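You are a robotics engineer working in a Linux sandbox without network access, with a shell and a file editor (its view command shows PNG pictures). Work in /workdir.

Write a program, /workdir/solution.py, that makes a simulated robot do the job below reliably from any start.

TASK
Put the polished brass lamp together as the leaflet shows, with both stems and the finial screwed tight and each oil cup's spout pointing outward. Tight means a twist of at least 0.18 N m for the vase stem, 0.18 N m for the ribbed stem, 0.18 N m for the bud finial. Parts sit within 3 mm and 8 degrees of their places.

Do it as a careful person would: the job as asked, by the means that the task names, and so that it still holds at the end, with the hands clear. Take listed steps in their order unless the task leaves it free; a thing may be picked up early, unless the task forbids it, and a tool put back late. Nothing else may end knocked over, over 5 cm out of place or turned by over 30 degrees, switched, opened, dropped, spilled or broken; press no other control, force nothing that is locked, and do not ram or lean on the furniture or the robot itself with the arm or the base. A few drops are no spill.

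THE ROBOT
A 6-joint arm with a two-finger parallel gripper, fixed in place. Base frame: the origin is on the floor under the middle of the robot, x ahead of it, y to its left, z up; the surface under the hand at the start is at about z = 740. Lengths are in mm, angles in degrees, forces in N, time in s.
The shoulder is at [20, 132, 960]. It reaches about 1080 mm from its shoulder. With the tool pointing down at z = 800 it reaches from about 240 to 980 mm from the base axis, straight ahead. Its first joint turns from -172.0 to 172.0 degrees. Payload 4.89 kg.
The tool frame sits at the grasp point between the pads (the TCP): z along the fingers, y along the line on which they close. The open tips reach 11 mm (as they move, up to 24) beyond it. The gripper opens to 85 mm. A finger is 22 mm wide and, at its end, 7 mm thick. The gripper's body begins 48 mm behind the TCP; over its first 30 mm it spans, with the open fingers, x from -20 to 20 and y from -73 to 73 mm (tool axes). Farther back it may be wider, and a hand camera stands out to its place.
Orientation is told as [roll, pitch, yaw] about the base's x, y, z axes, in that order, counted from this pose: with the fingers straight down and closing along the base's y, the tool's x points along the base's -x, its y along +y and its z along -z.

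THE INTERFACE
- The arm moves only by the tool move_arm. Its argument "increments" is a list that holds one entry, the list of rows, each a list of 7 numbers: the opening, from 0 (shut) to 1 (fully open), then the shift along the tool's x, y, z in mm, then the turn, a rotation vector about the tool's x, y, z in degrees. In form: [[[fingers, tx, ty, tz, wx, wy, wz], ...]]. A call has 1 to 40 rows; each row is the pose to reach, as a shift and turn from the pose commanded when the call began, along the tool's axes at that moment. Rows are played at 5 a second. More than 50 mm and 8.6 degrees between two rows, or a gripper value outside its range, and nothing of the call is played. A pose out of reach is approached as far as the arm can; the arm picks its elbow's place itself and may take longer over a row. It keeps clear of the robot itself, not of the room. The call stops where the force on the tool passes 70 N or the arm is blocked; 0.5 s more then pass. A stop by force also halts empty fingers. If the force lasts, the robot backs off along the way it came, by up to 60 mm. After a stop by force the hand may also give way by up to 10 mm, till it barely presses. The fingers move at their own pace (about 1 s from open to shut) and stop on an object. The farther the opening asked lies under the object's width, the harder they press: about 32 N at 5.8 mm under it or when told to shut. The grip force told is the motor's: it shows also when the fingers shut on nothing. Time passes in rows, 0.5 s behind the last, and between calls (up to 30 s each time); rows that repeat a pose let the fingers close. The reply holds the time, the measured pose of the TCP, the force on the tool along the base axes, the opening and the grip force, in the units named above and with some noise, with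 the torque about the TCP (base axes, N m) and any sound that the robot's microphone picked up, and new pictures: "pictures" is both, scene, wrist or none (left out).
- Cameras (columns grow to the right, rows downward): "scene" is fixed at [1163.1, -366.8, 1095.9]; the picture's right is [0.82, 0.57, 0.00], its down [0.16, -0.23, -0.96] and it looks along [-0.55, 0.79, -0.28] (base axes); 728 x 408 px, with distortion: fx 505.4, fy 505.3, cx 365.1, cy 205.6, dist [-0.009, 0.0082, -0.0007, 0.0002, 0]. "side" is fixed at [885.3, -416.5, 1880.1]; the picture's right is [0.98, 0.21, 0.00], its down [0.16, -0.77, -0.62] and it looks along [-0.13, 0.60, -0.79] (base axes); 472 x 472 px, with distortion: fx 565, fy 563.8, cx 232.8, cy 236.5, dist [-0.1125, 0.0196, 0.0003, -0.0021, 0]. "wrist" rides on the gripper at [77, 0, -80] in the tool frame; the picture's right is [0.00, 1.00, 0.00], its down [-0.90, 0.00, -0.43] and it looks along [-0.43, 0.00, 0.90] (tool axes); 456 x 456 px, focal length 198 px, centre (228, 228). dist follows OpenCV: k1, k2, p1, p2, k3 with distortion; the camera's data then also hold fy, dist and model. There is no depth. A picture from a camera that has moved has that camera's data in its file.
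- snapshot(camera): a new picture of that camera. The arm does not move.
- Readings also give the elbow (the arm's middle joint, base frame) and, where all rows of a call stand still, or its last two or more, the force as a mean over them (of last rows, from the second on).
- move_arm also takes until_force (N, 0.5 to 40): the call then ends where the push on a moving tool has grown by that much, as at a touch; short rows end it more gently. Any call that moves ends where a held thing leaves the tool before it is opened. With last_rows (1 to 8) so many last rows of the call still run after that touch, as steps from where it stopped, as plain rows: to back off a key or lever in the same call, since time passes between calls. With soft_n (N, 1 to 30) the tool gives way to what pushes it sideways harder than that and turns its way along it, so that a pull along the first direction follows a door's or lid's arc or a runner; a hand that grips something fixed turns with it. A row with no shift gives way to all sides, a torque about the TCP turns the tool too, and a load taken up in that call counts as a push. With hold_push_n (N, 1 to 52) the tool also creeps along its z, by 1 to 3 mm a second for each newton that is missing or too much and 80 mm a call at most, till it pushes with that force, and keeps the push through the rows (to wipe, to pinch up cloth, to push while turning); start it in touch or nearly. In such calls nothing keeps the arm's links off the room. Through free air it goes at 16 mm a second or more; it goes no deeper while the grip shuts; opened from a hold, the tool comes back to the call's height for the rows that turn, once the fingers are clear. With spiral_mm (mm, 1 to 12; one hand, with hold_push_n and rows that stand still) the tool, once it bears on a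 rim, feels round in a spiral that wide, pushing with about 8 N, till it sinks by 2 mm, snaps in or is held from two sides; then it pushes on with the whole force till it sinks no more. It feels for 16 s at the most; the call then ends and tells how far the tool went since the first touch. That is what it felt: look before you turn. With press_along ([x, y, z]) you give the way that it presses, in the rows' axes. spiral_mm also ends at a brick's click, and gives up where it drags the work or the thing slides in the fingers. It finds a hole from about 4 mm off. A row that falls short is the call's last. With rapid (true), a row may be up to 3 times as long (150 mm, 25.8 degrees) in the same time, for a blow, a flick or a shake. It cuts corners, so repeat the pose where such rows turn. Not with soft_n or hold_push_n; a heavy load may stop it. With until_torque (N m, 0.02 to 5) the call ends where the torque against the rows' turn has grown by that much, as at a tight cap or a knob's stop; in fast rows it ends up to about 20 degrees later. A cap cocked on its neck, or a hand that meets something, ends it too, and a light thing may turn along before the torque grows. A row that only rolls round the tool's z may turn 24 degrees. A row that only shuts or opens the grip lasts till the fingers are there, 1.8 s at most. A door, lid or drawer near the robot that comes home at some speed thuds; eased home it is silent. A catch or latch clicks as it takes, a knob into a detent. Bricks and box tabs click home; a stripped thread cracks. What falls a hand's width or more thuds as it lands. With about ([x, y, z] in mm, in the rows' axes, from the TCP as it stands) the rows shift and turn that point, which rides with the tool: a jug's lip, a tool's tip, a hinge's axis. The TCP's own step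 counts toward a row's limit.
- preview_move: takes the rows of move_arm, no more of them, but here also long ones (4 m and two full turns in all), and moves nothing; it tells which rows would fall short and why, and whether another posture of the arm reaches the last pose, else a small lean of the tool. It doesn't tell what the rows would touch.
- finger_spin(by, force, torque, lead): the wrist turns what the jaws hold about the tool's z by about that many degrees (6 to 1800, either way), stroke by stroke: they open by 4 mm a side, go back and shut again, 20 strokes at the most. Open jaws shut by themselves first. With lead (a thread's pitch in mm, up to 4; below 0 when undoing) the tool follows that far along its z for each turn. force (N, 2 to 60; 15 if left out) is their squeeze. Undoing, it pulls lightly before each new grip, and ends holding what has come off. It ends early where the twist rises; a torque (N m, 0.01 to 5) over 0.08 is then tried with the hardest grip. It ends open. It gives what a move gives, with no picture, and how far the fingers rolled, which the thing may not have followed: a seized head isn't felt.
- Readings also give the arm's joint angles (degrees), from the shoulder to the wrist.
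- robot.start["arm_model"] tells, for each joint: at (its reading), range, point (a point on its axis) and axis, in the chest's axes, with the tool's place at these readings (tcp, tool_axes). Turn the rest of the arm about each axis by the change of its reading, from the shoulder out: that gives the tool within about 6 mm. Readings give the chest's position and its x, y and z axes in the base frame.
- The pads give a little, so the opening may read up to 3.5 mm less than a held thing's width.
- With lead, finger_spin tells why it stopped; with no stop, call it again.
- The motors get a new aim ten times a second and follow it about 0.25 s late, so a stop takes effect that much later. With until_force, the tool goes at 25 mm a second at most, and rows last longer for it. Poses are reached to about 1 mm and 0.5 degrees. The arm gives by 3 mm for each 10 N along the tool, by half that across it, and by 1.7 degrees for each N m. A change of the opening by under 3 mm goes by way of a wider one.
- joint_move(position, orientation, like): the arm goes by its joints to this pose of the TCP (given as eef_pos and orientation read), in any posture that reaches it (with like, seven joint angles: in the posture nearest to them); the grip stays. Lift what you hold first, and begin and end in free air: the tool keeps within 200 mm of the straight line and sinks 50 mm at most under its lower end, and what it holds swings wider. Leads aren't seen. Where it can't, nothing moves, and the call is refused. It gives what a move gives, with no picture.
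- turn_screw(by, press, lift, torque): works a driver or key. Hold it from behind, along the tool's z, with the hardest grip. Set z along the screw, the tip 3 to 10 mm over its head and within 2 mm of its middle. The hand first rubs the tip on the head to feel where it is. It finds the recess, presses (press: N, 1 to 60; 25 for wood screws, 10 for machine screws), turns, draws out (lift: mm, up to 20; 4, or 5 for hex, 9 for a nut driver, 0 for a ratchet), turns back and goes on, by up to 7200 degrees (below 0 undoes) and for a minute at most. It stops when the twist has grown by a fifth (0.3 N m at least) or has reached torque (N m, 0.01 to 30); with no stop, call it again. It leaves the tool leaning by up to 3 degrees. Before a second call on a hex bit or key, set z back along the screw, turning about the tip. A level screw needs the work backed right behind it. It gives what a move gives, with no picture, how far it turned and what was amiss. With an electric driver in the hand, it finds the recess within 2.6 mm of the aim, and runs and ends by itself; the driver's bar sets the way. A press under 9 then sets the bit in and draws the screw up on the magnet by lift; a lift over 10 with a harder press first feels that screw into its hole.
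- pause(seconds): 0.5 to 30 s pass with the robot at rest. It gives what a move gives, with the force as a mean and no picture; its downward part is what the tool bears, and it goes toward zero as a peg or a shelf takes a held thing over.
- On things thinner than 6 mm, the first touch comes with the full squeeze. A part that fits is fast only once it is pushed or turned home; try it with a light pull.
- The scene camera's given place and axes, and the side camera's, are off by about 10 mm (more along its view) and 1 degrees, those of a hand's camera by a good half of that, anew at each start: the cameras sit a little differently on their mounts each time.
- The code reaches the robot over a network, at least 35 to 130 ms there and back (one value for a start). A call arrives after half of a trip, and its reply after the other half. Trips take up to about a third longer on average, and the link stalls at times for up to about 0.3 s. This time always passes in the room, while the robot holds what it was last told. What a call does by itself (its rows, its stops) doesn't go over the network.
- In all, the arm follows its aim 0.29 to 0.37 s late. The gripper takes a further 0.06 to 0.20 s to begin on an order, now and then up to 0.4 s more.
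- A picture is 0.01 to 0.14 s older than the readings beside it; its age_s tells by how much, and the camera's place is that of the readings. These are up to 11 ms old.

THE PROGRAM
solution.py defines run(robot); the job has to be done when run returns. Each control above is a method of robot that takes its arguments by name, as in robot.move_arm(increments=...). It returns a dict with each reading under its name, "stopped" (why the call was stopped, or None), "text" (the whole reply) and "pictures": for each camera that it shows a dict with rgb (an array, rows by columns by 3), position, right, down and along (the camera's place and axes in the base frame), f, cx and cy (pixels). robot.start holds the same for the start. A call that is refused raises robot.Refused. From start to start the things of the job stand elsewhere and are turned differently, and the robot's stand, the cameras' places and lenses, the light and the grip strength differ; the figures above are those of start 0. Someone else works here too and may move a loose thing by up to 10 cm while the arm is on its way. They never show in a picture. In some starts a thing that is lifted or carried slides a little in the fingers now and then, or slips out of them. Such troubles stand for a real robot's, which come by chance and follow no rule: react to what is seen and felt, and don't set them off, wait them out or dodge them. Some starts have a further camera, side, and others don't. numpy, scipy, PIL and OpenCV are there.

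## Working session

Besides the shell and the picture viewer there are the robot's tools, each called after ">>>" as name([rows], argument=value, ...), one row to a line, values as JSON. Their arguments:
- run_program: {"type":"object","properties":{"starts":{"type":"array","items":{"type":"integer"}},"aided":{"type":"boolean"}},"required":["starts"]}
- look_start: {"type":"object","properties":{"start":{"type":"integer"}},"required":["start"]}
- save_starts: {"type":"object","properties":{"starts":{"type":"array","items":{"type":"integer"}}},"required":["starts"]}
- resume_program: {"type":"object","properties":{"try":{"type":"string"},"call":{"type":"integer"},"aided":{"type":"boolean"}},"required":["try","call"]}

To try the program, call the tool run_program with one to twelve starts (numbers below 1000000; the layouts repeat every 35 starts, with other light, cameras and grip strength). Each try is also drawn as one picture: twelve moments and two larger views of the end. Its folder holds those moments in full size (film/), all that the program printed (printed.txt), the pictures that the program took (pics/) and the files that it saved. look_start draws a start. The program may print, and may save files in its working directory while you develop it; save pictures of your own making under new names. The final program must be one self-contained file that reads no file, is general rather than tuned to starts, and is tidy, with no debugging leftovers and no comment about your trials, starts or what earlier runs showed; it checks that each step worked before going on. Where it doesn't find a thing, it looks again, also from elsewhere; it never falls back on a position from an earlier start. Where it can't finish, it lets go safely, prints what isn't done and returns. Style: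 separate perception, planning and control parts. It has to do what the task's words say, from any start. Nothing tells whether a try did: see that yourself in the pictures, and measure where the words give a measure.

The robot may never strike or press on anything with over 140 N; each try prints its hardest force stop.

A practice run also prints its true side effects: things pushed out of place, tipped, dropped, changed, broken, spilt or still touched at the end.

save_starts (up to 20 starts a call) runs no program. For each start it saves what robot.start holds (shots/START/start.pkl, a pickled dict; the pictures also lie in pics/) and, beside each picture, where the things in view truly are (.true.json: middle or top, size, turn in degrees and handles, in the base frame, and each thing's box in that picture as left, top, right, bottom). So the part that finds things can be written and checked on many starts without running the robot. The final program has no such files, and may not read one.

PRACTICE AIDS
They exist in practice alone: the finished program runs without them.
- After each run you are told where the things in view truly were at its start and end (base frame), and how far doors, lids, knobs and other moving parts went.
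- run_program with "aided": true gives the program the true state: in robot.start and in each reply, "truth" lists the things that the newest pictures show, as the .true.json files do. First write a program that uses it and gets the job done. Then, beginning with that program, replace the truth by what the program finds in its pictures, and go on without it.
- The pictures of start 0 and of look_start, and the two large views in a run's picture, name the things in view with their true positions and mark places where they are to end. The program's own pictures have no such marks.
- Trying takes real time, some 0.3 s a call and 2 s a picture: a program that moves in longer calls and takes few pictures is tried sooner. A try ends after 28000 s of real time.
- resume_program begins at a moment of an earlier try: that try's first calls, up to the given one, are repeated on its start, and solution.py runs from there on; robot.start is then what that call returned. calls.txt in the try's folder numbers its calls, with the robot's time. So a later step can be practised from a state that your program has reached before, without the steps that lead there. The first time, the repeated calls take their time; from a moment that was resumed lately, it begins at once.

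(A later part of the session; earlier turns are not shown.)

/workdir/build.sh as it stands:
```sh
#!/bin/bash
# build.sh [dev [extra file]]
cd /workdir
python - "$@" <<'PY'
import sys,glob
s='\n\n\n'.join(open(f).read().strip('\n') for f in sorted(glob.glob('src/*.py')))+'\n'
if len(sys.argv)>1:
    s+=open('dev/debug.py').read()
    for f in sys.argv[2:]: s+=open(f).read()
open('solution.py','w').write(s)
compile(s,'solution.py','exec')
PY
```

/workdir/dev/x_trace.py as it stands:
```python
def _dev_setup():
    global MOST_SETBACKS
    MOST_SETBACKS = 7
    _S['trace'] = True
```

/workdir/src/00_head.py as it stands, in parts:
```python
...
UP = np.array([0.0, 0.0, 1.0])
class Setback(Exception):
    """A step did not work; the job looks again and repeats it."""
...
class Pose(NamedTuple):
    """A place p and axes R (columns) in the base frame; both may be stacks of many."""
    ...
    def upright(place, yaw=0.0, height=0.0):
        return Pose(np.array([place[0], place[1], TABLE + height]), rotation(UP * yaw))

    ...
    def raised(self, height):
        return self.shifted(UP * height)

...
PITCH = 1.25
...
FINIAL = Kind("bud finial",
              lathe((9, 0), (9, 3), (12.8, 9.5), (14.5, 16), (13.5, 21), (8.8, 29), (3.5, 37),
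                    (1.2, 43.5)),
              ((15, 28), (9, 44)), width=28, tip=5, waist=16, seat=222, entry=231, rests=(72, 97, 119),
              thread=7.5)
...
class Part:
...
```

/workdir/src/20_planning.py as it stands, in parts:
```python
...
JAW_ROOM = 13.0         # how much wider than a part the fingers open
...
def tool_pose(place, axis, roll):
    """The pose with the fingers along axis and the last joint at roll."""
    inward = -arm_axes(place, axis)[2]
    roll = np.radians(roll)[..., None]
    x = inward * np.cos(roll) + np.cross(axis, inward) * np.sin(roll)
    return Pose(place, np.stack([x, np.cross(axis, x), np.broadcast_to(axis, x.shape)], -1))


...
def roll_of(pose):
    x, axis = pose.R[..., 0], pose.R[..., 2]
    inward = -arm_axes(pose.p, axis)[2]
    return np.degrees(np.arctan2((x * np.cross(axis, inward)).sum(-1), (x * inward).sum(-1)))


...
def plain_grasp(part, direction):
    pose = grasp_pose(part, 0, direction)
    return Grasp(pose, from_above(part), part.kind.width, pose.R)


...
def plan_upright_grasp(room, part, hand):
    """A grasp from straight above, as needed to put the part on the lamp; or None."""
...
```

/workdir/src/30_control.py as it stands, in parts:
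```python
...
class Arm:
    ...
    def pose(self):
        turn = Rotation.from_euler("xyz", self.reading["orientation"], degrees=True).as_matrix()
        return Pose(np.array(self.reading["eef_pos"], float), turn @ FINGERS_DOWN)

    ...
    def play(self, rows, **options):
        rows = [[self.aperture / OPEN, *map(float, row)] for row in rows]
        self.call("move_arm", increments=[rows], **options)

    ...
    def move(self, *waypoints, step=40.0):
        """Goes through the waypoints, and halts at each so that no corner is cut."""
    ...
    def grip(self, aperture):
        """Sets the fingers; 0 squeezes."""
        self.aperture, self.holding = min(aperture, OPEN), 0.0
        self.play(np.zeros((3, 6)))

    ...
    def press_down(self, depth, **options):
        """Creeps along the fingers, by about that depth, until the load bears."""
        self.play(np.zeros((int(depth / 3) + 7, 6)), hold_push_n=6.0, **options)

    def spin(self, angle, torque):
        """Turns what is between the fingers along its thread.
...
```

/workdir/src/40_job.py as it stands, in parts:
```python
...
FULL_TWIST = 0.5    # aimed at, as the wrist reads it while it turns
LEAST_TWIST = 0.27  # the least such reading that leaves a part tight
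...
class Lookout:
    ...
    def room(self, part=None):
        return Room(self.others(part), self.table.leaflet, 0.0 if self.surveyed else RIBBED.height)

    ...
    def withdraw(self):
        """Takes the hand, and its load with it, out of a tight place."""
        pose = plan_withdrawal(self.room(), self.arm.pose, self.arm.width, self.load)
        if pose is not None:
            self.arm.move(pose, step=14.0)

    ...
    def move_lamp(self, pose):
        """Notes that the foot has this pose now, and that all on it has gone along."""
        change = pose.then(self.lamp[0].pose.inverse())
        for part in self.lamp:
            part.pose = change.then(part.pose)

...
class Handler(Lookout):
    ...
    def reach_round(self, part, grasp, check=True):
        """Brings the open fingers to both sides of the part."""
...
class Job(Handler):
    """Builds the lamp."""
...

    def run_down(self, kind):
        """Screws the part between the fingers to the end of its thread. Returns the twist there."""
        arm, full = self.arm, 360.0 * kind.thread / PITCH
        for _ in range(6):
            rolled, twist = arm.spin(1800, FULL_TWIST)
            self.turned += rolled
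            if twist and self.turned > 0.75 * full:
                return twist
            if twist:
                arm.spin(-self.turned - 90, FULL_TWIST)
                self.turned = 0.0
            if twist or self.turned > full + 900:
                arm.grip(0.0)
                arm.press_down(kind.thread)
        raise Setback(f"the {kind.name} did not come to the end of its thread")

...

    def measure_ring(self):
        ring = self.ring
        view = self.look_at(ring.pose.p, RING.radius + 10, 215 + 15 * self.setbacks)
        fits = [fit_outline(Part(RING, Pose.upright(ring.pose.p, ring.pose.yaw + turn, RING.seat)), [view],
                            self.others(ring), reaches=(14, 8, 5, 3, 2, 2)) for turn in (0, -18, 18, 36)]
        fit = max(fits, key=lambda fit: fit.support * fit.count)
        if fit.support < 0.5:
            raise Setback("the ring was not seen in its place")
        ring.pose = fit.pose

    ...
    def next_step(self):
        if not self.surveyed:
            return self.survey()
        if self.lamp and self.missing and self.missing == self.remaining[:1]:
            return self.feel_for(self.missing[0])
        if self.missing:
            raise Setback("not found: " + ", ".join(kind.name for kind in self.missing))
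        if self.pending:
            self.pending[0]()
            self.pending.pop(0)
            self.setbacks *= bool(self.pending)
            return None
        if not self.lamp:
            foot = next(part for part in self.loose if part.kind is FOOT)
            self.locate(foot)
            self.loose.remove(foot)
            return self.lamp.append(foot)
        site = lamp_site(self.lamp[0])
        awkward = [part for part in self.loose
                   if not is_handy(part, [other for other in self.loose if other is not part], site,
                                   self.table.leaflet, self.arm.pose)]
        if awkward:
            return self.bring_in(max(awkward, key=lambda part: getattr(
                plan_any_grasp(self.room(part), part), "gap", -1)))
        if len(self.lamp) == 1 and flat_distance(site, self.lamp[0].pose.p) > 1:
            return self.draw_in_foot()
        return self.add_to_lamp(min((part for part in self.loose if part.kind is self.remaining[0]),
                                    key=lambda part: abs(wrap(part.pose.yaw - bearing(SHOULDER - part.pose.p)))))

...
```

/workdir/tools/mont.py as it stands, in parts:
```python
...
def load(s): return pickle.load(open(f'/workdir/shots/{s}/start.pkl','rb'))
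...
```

```bash
cd /workdir; grep -l "^TW" runs/*/printed.txt; grep -h "^TW\|finger_spin" $(grep -l "^TW" runs/*/printed.txt) | cut -c1-700 | head -70
```

```text
runs/020_start2/printed.txt
      [454.5] finger_spin [717.7, 508.4, 844.1] w 54.4 F [0.0, -0.4, 0.3] fingers rolled: 1060.0 | strokes: 7
      [506.0] finger_spin [717.7, 508.2, 843.5] w 54.9 F [-0.4, 0.4, -0.1] fingers rolled: 464.0 | strokes: 5 | stopped: the twist at the wrist rose to the torque asked for
TW after spin (109.0, -107.0, 46.0, -54.0) -0.005 21.5 35.9
TW back [(np.float64(-0.22), -0.35, 109.0), (np.float64(-0.21), -0.3, 110.0), (np.float64(-0.21), -0.32, 110.0), (np.float64(-0.19), -0.27, 111.0), (np.float64(-0.21), -0.3, 111.0), (np.float64(-0.12), -0.17, 111.0), (np.float64(-0.15), -0.23, 112.0), (np.float64(-0.09), -0.14, 112.0), (np.float64(-0.06), -0.07, 112.0), (np.float64(-0.16), -0.28, 112.0), (np.float64(-0.1), -0.2, 113.0), (np.float64(-0.22), -0.31, 113.0)]
TW forth [(np.float64(0.2), 0.29, 113.0), (np.float64(0.22), 0.34, 112.0), (np.float64(0.2), 0.29, 112.0), (np.float64(0.2), 0.3, 112.0), (np.float64(0.2), 0.27, 112.0), (np.float64(0.15), 0.26, 111.0), (np.float64(0.11), 0.18, 111.0), (np.float64(0.06), 0.11, 111.0), (np.float64(0.11), 0.2, 111.0), (np.float64(0.15), 0.17, 111.0), (np.float64(0.29), 0.39, 110.0), (np.float64(0.26), 0.35, 110.0), (np.float64(0.22), 0.29, 110.0), (np.float64(0.19), 0.25, 109.0), (np.float64(0.22), 0.31, 109.0), (np.float64(0.25), 0.31, 109.0), (np.float64(0.23), 0.32, 108.0), (np.float64(0.2), 0.22, 108.0)] (108.0, -107.0, 46.0, -54.0)
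      [698.0] finger_spin [717.2, 508.7, 843.9] w 54.3 F [0.8, -1.1, -0.5] fingers rolled: 118.0 | strokes: 3 | stopped: the twist at the wrist rose to the torque asked for
TW again (118.0, 0.5) (106.0, -108.0, 46.0, -54.0)
      [714.7] finger_spin [717.2, 508.6, 843.5] w 52.8 F [0.2, 0.7, -0.3] fingers rolled: 49.0 | strokes: 2 | stopped: the twist at the wrist rose to the torque asked for
TW again (49.0, 0.5) (104.0, -108.0, 46.0, -54.0)
      [869.4] finger_spin [716.9, 507.9, 926.9] w 43.7 F [-0.5, -0.1, -0.4] fingers rolled: 1050.0 | strokes: 7
      [930.6] finger_spin [716.1, 507.3, 927.2] w 42.5 F [-0.4, 1.0, -0.2] fingers rolled: 593.0 | strokes: 6 | stopped: the twist at the wrist rose to the torque asked for
TW after spin (-61.0, -109.0, 12.0, -54.0) -0.003 21.4 28.3
TW back [(np.float64(-0.13), -0.22, -60.0), (np.float64(-0.14), -0.22, -60.0), (np.float64(-0.1), -0.18, -59.0), (np.float64(-0.09), -0.17, -59.0), (np.float64(-0.09), -0.15, -59.0), (np.float64(-0.05), -0.09, -58.0), (np.float64(-0.18), -0.22, -58.0), (np.float64(-0.23), -0.39, -57.0), (np.float64(-0.22), -0.37, -54.0), (np.float64(-0.17), -0.27, -51.0), (np.float64(-0.14), -0.23, -48.0), (np.float64(-0.12), -0.19, -45.0)]
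TW forth [(np.float64(0.16), 0.24, -46.0), (np.float64(0.17), 0.26, -47.0), (np.float64(0.2), 0.29, -50.0), (np.float64(0.23), 0.36, -52.0), (np.float64(0.25), 0.38, -55.0), (np.float64(0.25), 0.39, -56.0), (np.float64(0.22), 0.35, -56.0), (np.float64(0.2), 0.26, -57.0), (np.float64(0.2), 0.3, -57.0), (np.float64(0.17), 0.23, -58.0), (np.float64(0.16), 0.21, -58.0), (np.float64(0.16), 0.21, -59.0), (np.float64(0.16), 0.18, -59.0), (np.float64(0.13), 0.16, -59.0), (np.float64(0.12), 0.11, -59.0), (np.float64(0.21), 0.27, -60.0), (np.float64(0.25), 0.37, -60.0), (np.float64(0.27), 0.43, -61.0)] (-61.0, -110.0, 11.0, -54.0)
      [1120.6] finger_spin [716.4, 507.4, 928.4] w 42.7 F [-0.4, 0.0, 0.4] fingers rolled: 109.0 | strokes: 4 | stopped: the twist at the wrist rose to the torque asked for
TW again (109.0, 0.5) (-63.0, -110.0, 10.0, -54.0)
      [1140.7] finger_spin [717.4, 506.6, 928.4] w 43.0 F [-0.2, -0.8, -0.4] fingers rolled: 200.0 | strokes: 3
TW again (200.0, 0.0) (-67.0, -111.0, 8.0, -54.0)
      [1600.1] finger_spin [715.8, 506.0, 989.8] w 43.7 F [0.0, -0.2, -0.6] fingers rolled: 1050.0 | strokes: 7
      [1663.3] finger_spin [716.5, 506.4, 986.6] w 43.7 F [-0.3, -0.2, 0.1] fingers rolled: 900.0 | strokes: 6
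      [1700.6] finger_spin [716.0, 506.2, 984.7] w 43.3 F [-0.3, -0.7, 0.2] fingers rolled: 233.0 | strokes: 4 | stopped: it turns too hard, or the strokes slip, at about 0.34 N m
TW after spin (-160.0, -111.0, 8.0, -59.0) -0.002 21.0 28.9
TW back [(np.float64(-0.03), -0.06, -160.0), (np.float64(-0.03), -0.08, -159.0), (np.float64(-0.05), -0.07, -159.0), (np.float64(-0.04), -0.06, -159.0), (np.float64(-0.06), -0.13, -158.0), (np.float64(-0.08), -0.12, -158.0), (np.float64(-0.06), -0.13, -156.0), (np.float64(-0.06), -0.08, -153.0), (np.float64(-0.05), -0.08, -149.0), (np.float64(-0.05), -0.08, -147.0), (np.float64(-0.04), -0.04, -143.0), (np.float64(-0.03), -0.05, -141.0)]
TW forth [(np.float64(0.08), 0.09, -143.0), (np.float64(0.1), 0.16, -145.0), (np.float64(0.06), 0.08, -148.0), (np.float64(0.1), 0.16, -150.0), (np.float64(0.09), 0.15, -152.0), (np.float64(0.14), 0.19, -154.0), (np.float64(0.1), 0.15, -155.0), (np.float64(0.15), 0.18, -156.0), (np.float64(0.13), 0.2, -157.0), (np.float64(0.1), 0.16, -158.0), (np.float64(0.11), 0.19, -158.0), (np.float64(0.12), 0.14, -159.0), (np.float64(0.12), 0.13, -159.0), (np.float64(0.08), 0.09, -160.0), (np.float64(0.1), 0.14, -160.0), (np.float64(0.09), 0.09, -160.0), (np.float64(0.04), 0.07, -160.0), (np.float64(0.01), 0.01, -160.0)] (-160.0, -111.0, 8.0, -59.0)
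      [1881.5] finger_spin [715.8, 506.6, 984.0] w 42.1 F [-0.2, 0.0, -0.4] fingers rolled: 200.0 | strokes: 2
TW again (200.0, 0.0) (-164.0, -111.0, 7.0, -60.0)
      [1900.6] finger_spin [715.9, 506.2, 983.5] w 43.5 F [-0.1, -0.9, 0.2] fingers rolled: 200.0 | strokes: 2
TW again (200.0, 0.0) (-166.0, -111.0, 7.0, -61.0)
```

```bash
cd /workdir; for d in runs/019* runs/02[012]*; do grep -B4 "Looking again: the part has slipped" $d/printed.txt | cut -c1-190 | sed "s#^#${d#runs/} #" | grep -v located; done | head -90
```

```text
021_start0 [976.6]   grip w 21.1/22 F 31.8 tilt 0>0 gap 37.1 roll 2 hover support 1.00/238 [-0.57 -0.31  0.  ]
021_start0       [981.1] move_arm [535.4, 541.4, 935.3] w 0.0 F [0.0, -0.8, 1.1] stopped in row 8: the held thing left the tool
021_start0       [981.1] held w 0.0 z 162.2 err [ 39.61 -10.53 162.2 ] yaw -13.4
021_start0 Looking again: the part has slipped out of the fingers
021_start5 [302.9]   grip w 35.6/36 F 20.9 tilt 39>39 gap 28.6 roll 168 hover support 1.00/85 [ 0.16 -0.29  0.  ]
021_start5       [307.3] move_arm [358.4, 865.1, 783.8] w 0.0 F [0.4, 0.0, -0.7] stopped in row 8: the held thing left the tool
021_start5       [307.3] held w 0.0 z 15.7 err [-73.91 -33.24  15.73]
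021_start5 Looking again: the part has slipped out of the fingers
021_start5 --
021_start5 [1106.9]   grip w 44.0/44 F 21.5 tilt 0>0 gap 43.5 roll 86 hover support 1.00/174 [ 0.23 -0.61  0.  ]
021_start5       [1111.3] move_arm [538.2, 479.9, 787.5] w 0.0 F [0.4, -0.2, -0.2] stopped in row 7: the held thing left the tool
021_start5       [1111.3] held w 0.0 z 11.0 err [54.34 52.56 11.  ] yaw 8.3
021_start5 Looking again: the part has slipped out of the fingers
022_start13 [254.7]   grip w 43.7/43 F 42.2 tilt 0>0 gap 31.4 roll -1 hover support 0.90/250 [-0.19  0.92  0.  ]
022_start13       [257.0] move_arm [374.6, 773.9, 778.5] w 0.0 F [0.4, 0.2, 0.3] stopped in row 5: the held thing left the tool
022_start13       [257.0] held w 0.0 z 13.7 err [-0.4 -2.1 13.7]
022_start13 Looking again: the part has slipped in the fingers, or out of them
022_start13 --
022_start13 [721.5]   grip w 43.5/44 F 41.4 tilt 0>0 gap 12.0 roll 28 hover support 1.00/159 [ 1.1  -0.12  0.  ]
022_start13       [725.9] move_arm [653.4, 320.1, 804.4] w 0.0 F [-0.1, 0.5, 0.1] stopped in row 9: the held thing left the tool
022_start13       [725.9] held w 0.0 z 29.1 err [-31.28  -4.43  29.1 ] yaw -10.3
022_start13 Looking again: the part has slipped in the fingers, or out of them
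022_start16 [110.1]   grip w 29.9/30 F 28.8 tilt 0>0 gap 35.5 roll -2 hover support 1.00/312 [-0.05  0.56  0.  ]
022_start16       [114.6] move_arm [374.3, 588.3, 836.4] w 0.0 F [1.3, -0.3, -0.9] stopped in row 7: the held thing left the tool
022_start16       [114.6] held w 0.0 z 64.8 err [108.03  31.05  64.8 ]
022_start16 Looking again: the part has slipped in the fingers, or out of them
022_start16 --
022_start16 [750.8]   grip w 43.6/44 F 28.4 tilt 0>0 gap 43.5 roll 115 hover support 0.90/161 [ 0.3  -0.26  0.  ]
022_start16       [755.1] move_arm [316.7, 336.9, 788.3] w 0.0 F [-0.6, 0.4, 0.3] stopped in row 8: the held thing left the tool
022_start16       [755.1] held w 0.0 z 12.0 err [-60.87  24.14  12.99] tilt 0 true 60
022_start16 Looking again: the part has slipped in the fingers, or out of them
022_start16 --
022_start16 [989.2]   grip w 22.1/22 F 28.7 tilt 0>0 gap 37.1 roll 0 hover support 0.98/234 [0.   0.05 0.  ]
022_start16       [993.5] move_arm [410.9, 471.4, 946.5] w 0.0 F [0.4, 0.2, 0.1] stopped in row 8: the held thing left the tool
022_start16       [993.5] held w 0.0 z 173.5 err [ 34.2   27.78 173.5 ] yaw 1.3
022_start16 Looking again: the part has slipped in the fingers, or out of them
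022_start16 --
022_start16 [1070.5]   lipped bowl turned 0.2 nominal err [-0.5  0.1  0. ] yaw 0.2
022_start16 [1083.6]   grip w 32.0/31 F 28.6 tilt 0>0 gap 30.4 roll -1 hover support 0.91/206 [0.44 0.54 0.  ]
022_start16       [1085.3] held w 0.0 z 11.9 err [-0.73  3.19 11.9 ]
022_start16 Looking again: the part has slipped in the fingers, or out of them
022_start17 [787.6]   grip w 43.6/44 F 30.4 tilt 0>0 gap 40.9 roll 120 hover support 1.00/168 [ 0.15 -0.35  0.  ]
022_start17       [791.5] move_arm [480.2, 547.6, 896.9] w 0.1 F [-2.0, -0.7, 3.4] stopped in row 8: the held thing left the tool
022_start17       [791.5] held w 0.1 z 120.6 err [-58.49 -44.71 121.62] tilt 0 true 60
022_start17 Looking again: the part has slipped in the fingers, or out of them
022_start3 [146.8]   grip w 42.4/43 F 36.7 tilt 0>0 gap 25.9 roll -4 hover support 0.92/279 [-0.4   0.77  0.  ]
022_start3       [150.9] move_arm [469.0, 584.6, 779.6] w 0.0 F [-1.7, 1.6, 0.0] stopped in row 7: the held thing left the tool
022_start3       [150.9] held w 0.0 z 15.5 err [ 24.65 -10.5   15.5 ]
022_start3 Looking again: the part has slipped in the fingers, or out of them
022_start6 [341.9]   grip w 35.5/36 F 42.2 tilt 0>0 gap 40.1 roll -4 hover support 0.80/189 [-0.1   0.55  0.  ]
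022_start6       [346.9] move_arm [298.9, 645.7, 783.9] w 0.0 F [-0.2, -1.0, 0.4] stopped in row 11: the held thing left the tool
022_start6       [346.9] held w 0.0 z 9.6 err [  5.83 -63.31   9.6 ]
022_start6 Looking again: the part has slipped in the fingers, or out of them
```

```bash
cd /workdir; cat > tmp/endstate.py <<'E'
import pickle,sys,numpy as np
def wrap(a,p): return (a+p/2)%p-p/2
for d in sys.argv[1:]:
    V=pickle.load(open(d+'/views.pkl','rb'))
    last={}
    for v in V[-7:]:
        for t in v['truth'] or []:
            if t['name']!='oil cup': last[t['name']]=t
    g=lambda n:last.get(n,{}).get('yaw',np.nan)
    print(d, 'bowl-ring', wrap(g('lipped bowl')+54-(g('five-armed ring')-90),72), {n:(t['foot_top_z'][0]-740) for n,t in last.items() if n in('bud finial','ribbed stem','vase stem')})
E
python tmp/endstate.py runs/02[12]*
```

```text
runs/021_start0 bowl-ring 3.0 {'vase stem': 69.0, 'ribbed stem': 141.0, 'bud finial': 222.0}
runs/021_start1 bowl-ring 2.0 {'vase stem': 69.0, 'ribbed stem': 141.0, 'bud finial': 222.0}
runs/021_start4 bowl-ring 3.0 {'vase stem': 69.0, 'ribbed stem': 141.0, 'bud finial': 222.0}
runs/021_start5 bowl-ring 3.0 {'vase stem': 69.0, 'ribbed stem': 141.0, 'bud finial': 222.0}
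runs/021_start7 bowl-ring 4.0 {'vase stem': 69.0, 'ribbed stem': 141.0, 'bud finial': 222.0}
runs/021_start9 bowl-ring 4.0 {'vase stem': 69.0, 'ribbed stem': 141.0, 'bud finial': 222.0}
runs/022_start10 bowl-ring 3.0 {'vase stem': 69.0, 'ribbed stem': 141.0, 'bud finial': 222.0}
runs/022_start11 bowl-ring -1.0 {'vase stem': 69.0, 'ribbed stem': 141.0, 'bud finial': 222.0}
runs/022_start12 bowl-ring 3.0 {'vase stem': 69.0, 'ribbed stem': 141.0, 'bud finial': 222.0}
runs/022_start13 bowl-ring 4.0 {'vase stem': 69.0, 'ribbed stem': 141.0, 'bud finial': 222.0}
runs/022_start14 bowl-ring 4.0 {'vase stem': 69.0, 'ribbed stem': 141.0, 'bud finial': 222.0}
runs/022_start15 bowl-ring 2.0 {'vase stem': 69.0, 'ribbed stem': 141.0, 'bud finial': 222.0}
runs/022_start16 bowl-ring 2.0 {'vase stem': 69.0, 'ribbed stem': 141.0, 'bud finial': 222.0}
runs/022_start17 bowl-ring 3.0 {'vase stem': 69.0, 'ribbed stem': 141.0, 'bud finial': 222.0}
runs/022_start18 bowl-ring 2.0 {'vase stem': 69.0, 'ribbed stem': 141.0, 'bud finial': 222.0}
runs/022_start3 bowl-ring 3.0 {'vase stem': 69.0, 'ribbed stem': 141.0, 'bud finial': 222.0}
runs/022_start6 bowl-ring 4.0 {'vase stem': 69.0, 'ribbed stem': 141.0, 'bud finial': 222.0}
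runs/022_start8 bowl-ring -1.0 {'vase stem': 69.0, 'ribbed stem': 141.0, 'bud finial': 222.0}
```

```bash
cd /workdir; cp -r src tmp/src_ctx4; python - <<'E'
p='src/40_job.py'; s=open(p).read()
a=s.index('    def run_down(self, kind):'); b=s.index('    def measure_ring(self):')
s=s[:a]+'''    def screw(self, part, angle):
        """Turns the part on its thread. Returns the twist at which it stopped, 0 if it did not.

        Where the pads slip, the hand goes down the thread alone; it is then raised again.
        """
        rolled, twist = self.arm.spin(angle, FULL_TWIST)
        self.turned += rolled
        sunk = plain_grasp(part, 0.0).pose.p[2] - self.arm.pose.p[2]
        if sunk > 1.5:
            self.arm.move(self.arm.pose.raised(sunk))
        return twist

    def run_down(self, part):
        """Screws the part between the fingers to the end of its thread. Returns the twist there."""
        arm, kind = self.arm, part.kind
        full = 360.0 * kind.thread / PITCH
        for _ in range(8):
            twist = self.screw(part, 1800)
            if twist and self.turned > 0.75 * full:
                return twist
            if twist:
                arm.spin(-self.turned - 90, FULL_TWIST)
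                self.turned = 0.0
            if twist or self.turned > full + 900:
                arm.grip(0.0)
                arm.press_down(kind.thread)
        raise Setback(f"the {kind.name} did not come to the end of its thread")

    def tighten(self, part):
        """Screws the part down. Where the pads slip before the full twist, it gets more strokes."""
        arm, kind = self.arm, part.kind
        standing = Part(kind, part.pose.raised(max(kind.thread - PITCH * self.turned / 360.0, 0)))
        grasp = plain_grasp(standing, arm.pose.yaw)
        if np.linalg.norm(arm.pose.p - grasp.pose.p) > 6:
            self.reach_round(standing, plan_upright_grasp(self.room(part), standing, arm.pose) or grasp, False)
        twist = self.run_down(part)
        for _ in range(2):
            if twist < 0.8 * FULL_TWIST:
                twist = max(twist, self.screw(part, 200))
        self.move_lamp(Pose.upright(arm.pose.p, self.lamp[0].pose.yaw))
        arm.grip(kind.width + JAW_ROOM)
        self.withdraw()
        if twist < LEAST_TWIST:
            raise Setback(f"the {kind.name} did not come tight")
        print(f"The {kind.name} is screwed down to {twist:.2f} N m.")

'''+s[b:]
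s=s.replace('''            self.setbacks *= bool(self.pending)
''','''            if not self.pending:
                self.setbacks = 0
''')
open(p,'w').write(s)
E
cat > dev/x_tight.py <<'E'
import builtins as _b
_LOG = open('log.txt', 'w')
def print(*a, **k):
    _b.print(*a, **k, file=_LOG, flush=True)
    s = ' '.join(map(str, a))
    if s.startswith(('Looking', 'The ', 'Not ', 'Stop', 'Trace', 'cpu')): _b.print(s[:1500] if s.startswith('Trace') else s[:100])
def _yaws(job):
    T = {t['name']: t['yaw'] for t in job.arm.robot.snapshot(camera='scene')['truth']}
    T.update({t['name']: t['yaw'] for t in job.arm.robot.snapshot(camera='wrist')['truth']})
    return np.array([T.get(k, np.nan) for k in ('bud finial', 'ribbed stem', 'vase stem', 'lamp foot', 'lipped bowl', 'five-armed ring')])
_rd = Job.run_down
def _probe(job, part):
    if part.kind is not FINIAL: return _rd(job, part)
    arm = job.arm; y0 = _yaws(job)
    def note(tag):
        d = -wrap(_yaws(job) - y0)
        print(f"TT {tag} over {wrap(d[0]-d[1]):.0f} rib-vase {d[1]-d[2]:.0f} vase-foot {d[2]-d[3]:.0f} foot {d[3]:.0f} bowl-ring {-(d[4]-d[5]):.0f} z {arm.pose.p[2]:.1f} F {arm.reading['gripper_force']}")
    note('start')
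    while job.turned < 2080:
        if job.screw(part, max(min(1800, 2110 - job.turned), 6)): break
    note(f'turned {job.turned}')
    for thr in (0.10, 0.18, 0.26):
        arm.grip(42.0); arm.move(tool_pose(arm.pose.p, -UP, np.array(-100.0))); arm.grip(0.0)
        for call in range(3):
            arm.play([[0, 0, 0, 0, 0, 1.5 * k] for k in range(1, 41)], until_torque=thr)
            if arm.stopped or (call and thr > .1): break
        note(f'slow {thr} stop {bool(arm.stopped)} T {arm.reading["wrist_torque"][2]} roll {roll_of(arm.pose)+100:.0f}')
    arm.grip(42.0)
    twist = _rd(job, part); note(f'run_down {twist}')
    for k in range(8):
        if twist >= 0.5: break
        t = job.screw(part, 300); twist = max(twist, t); note(f'extra {t}')
    return twist
Job.run_down = _probe
E
./build.sh dev dev/x_trace.py dev/x_tight.py
```

```text
(no output)
```

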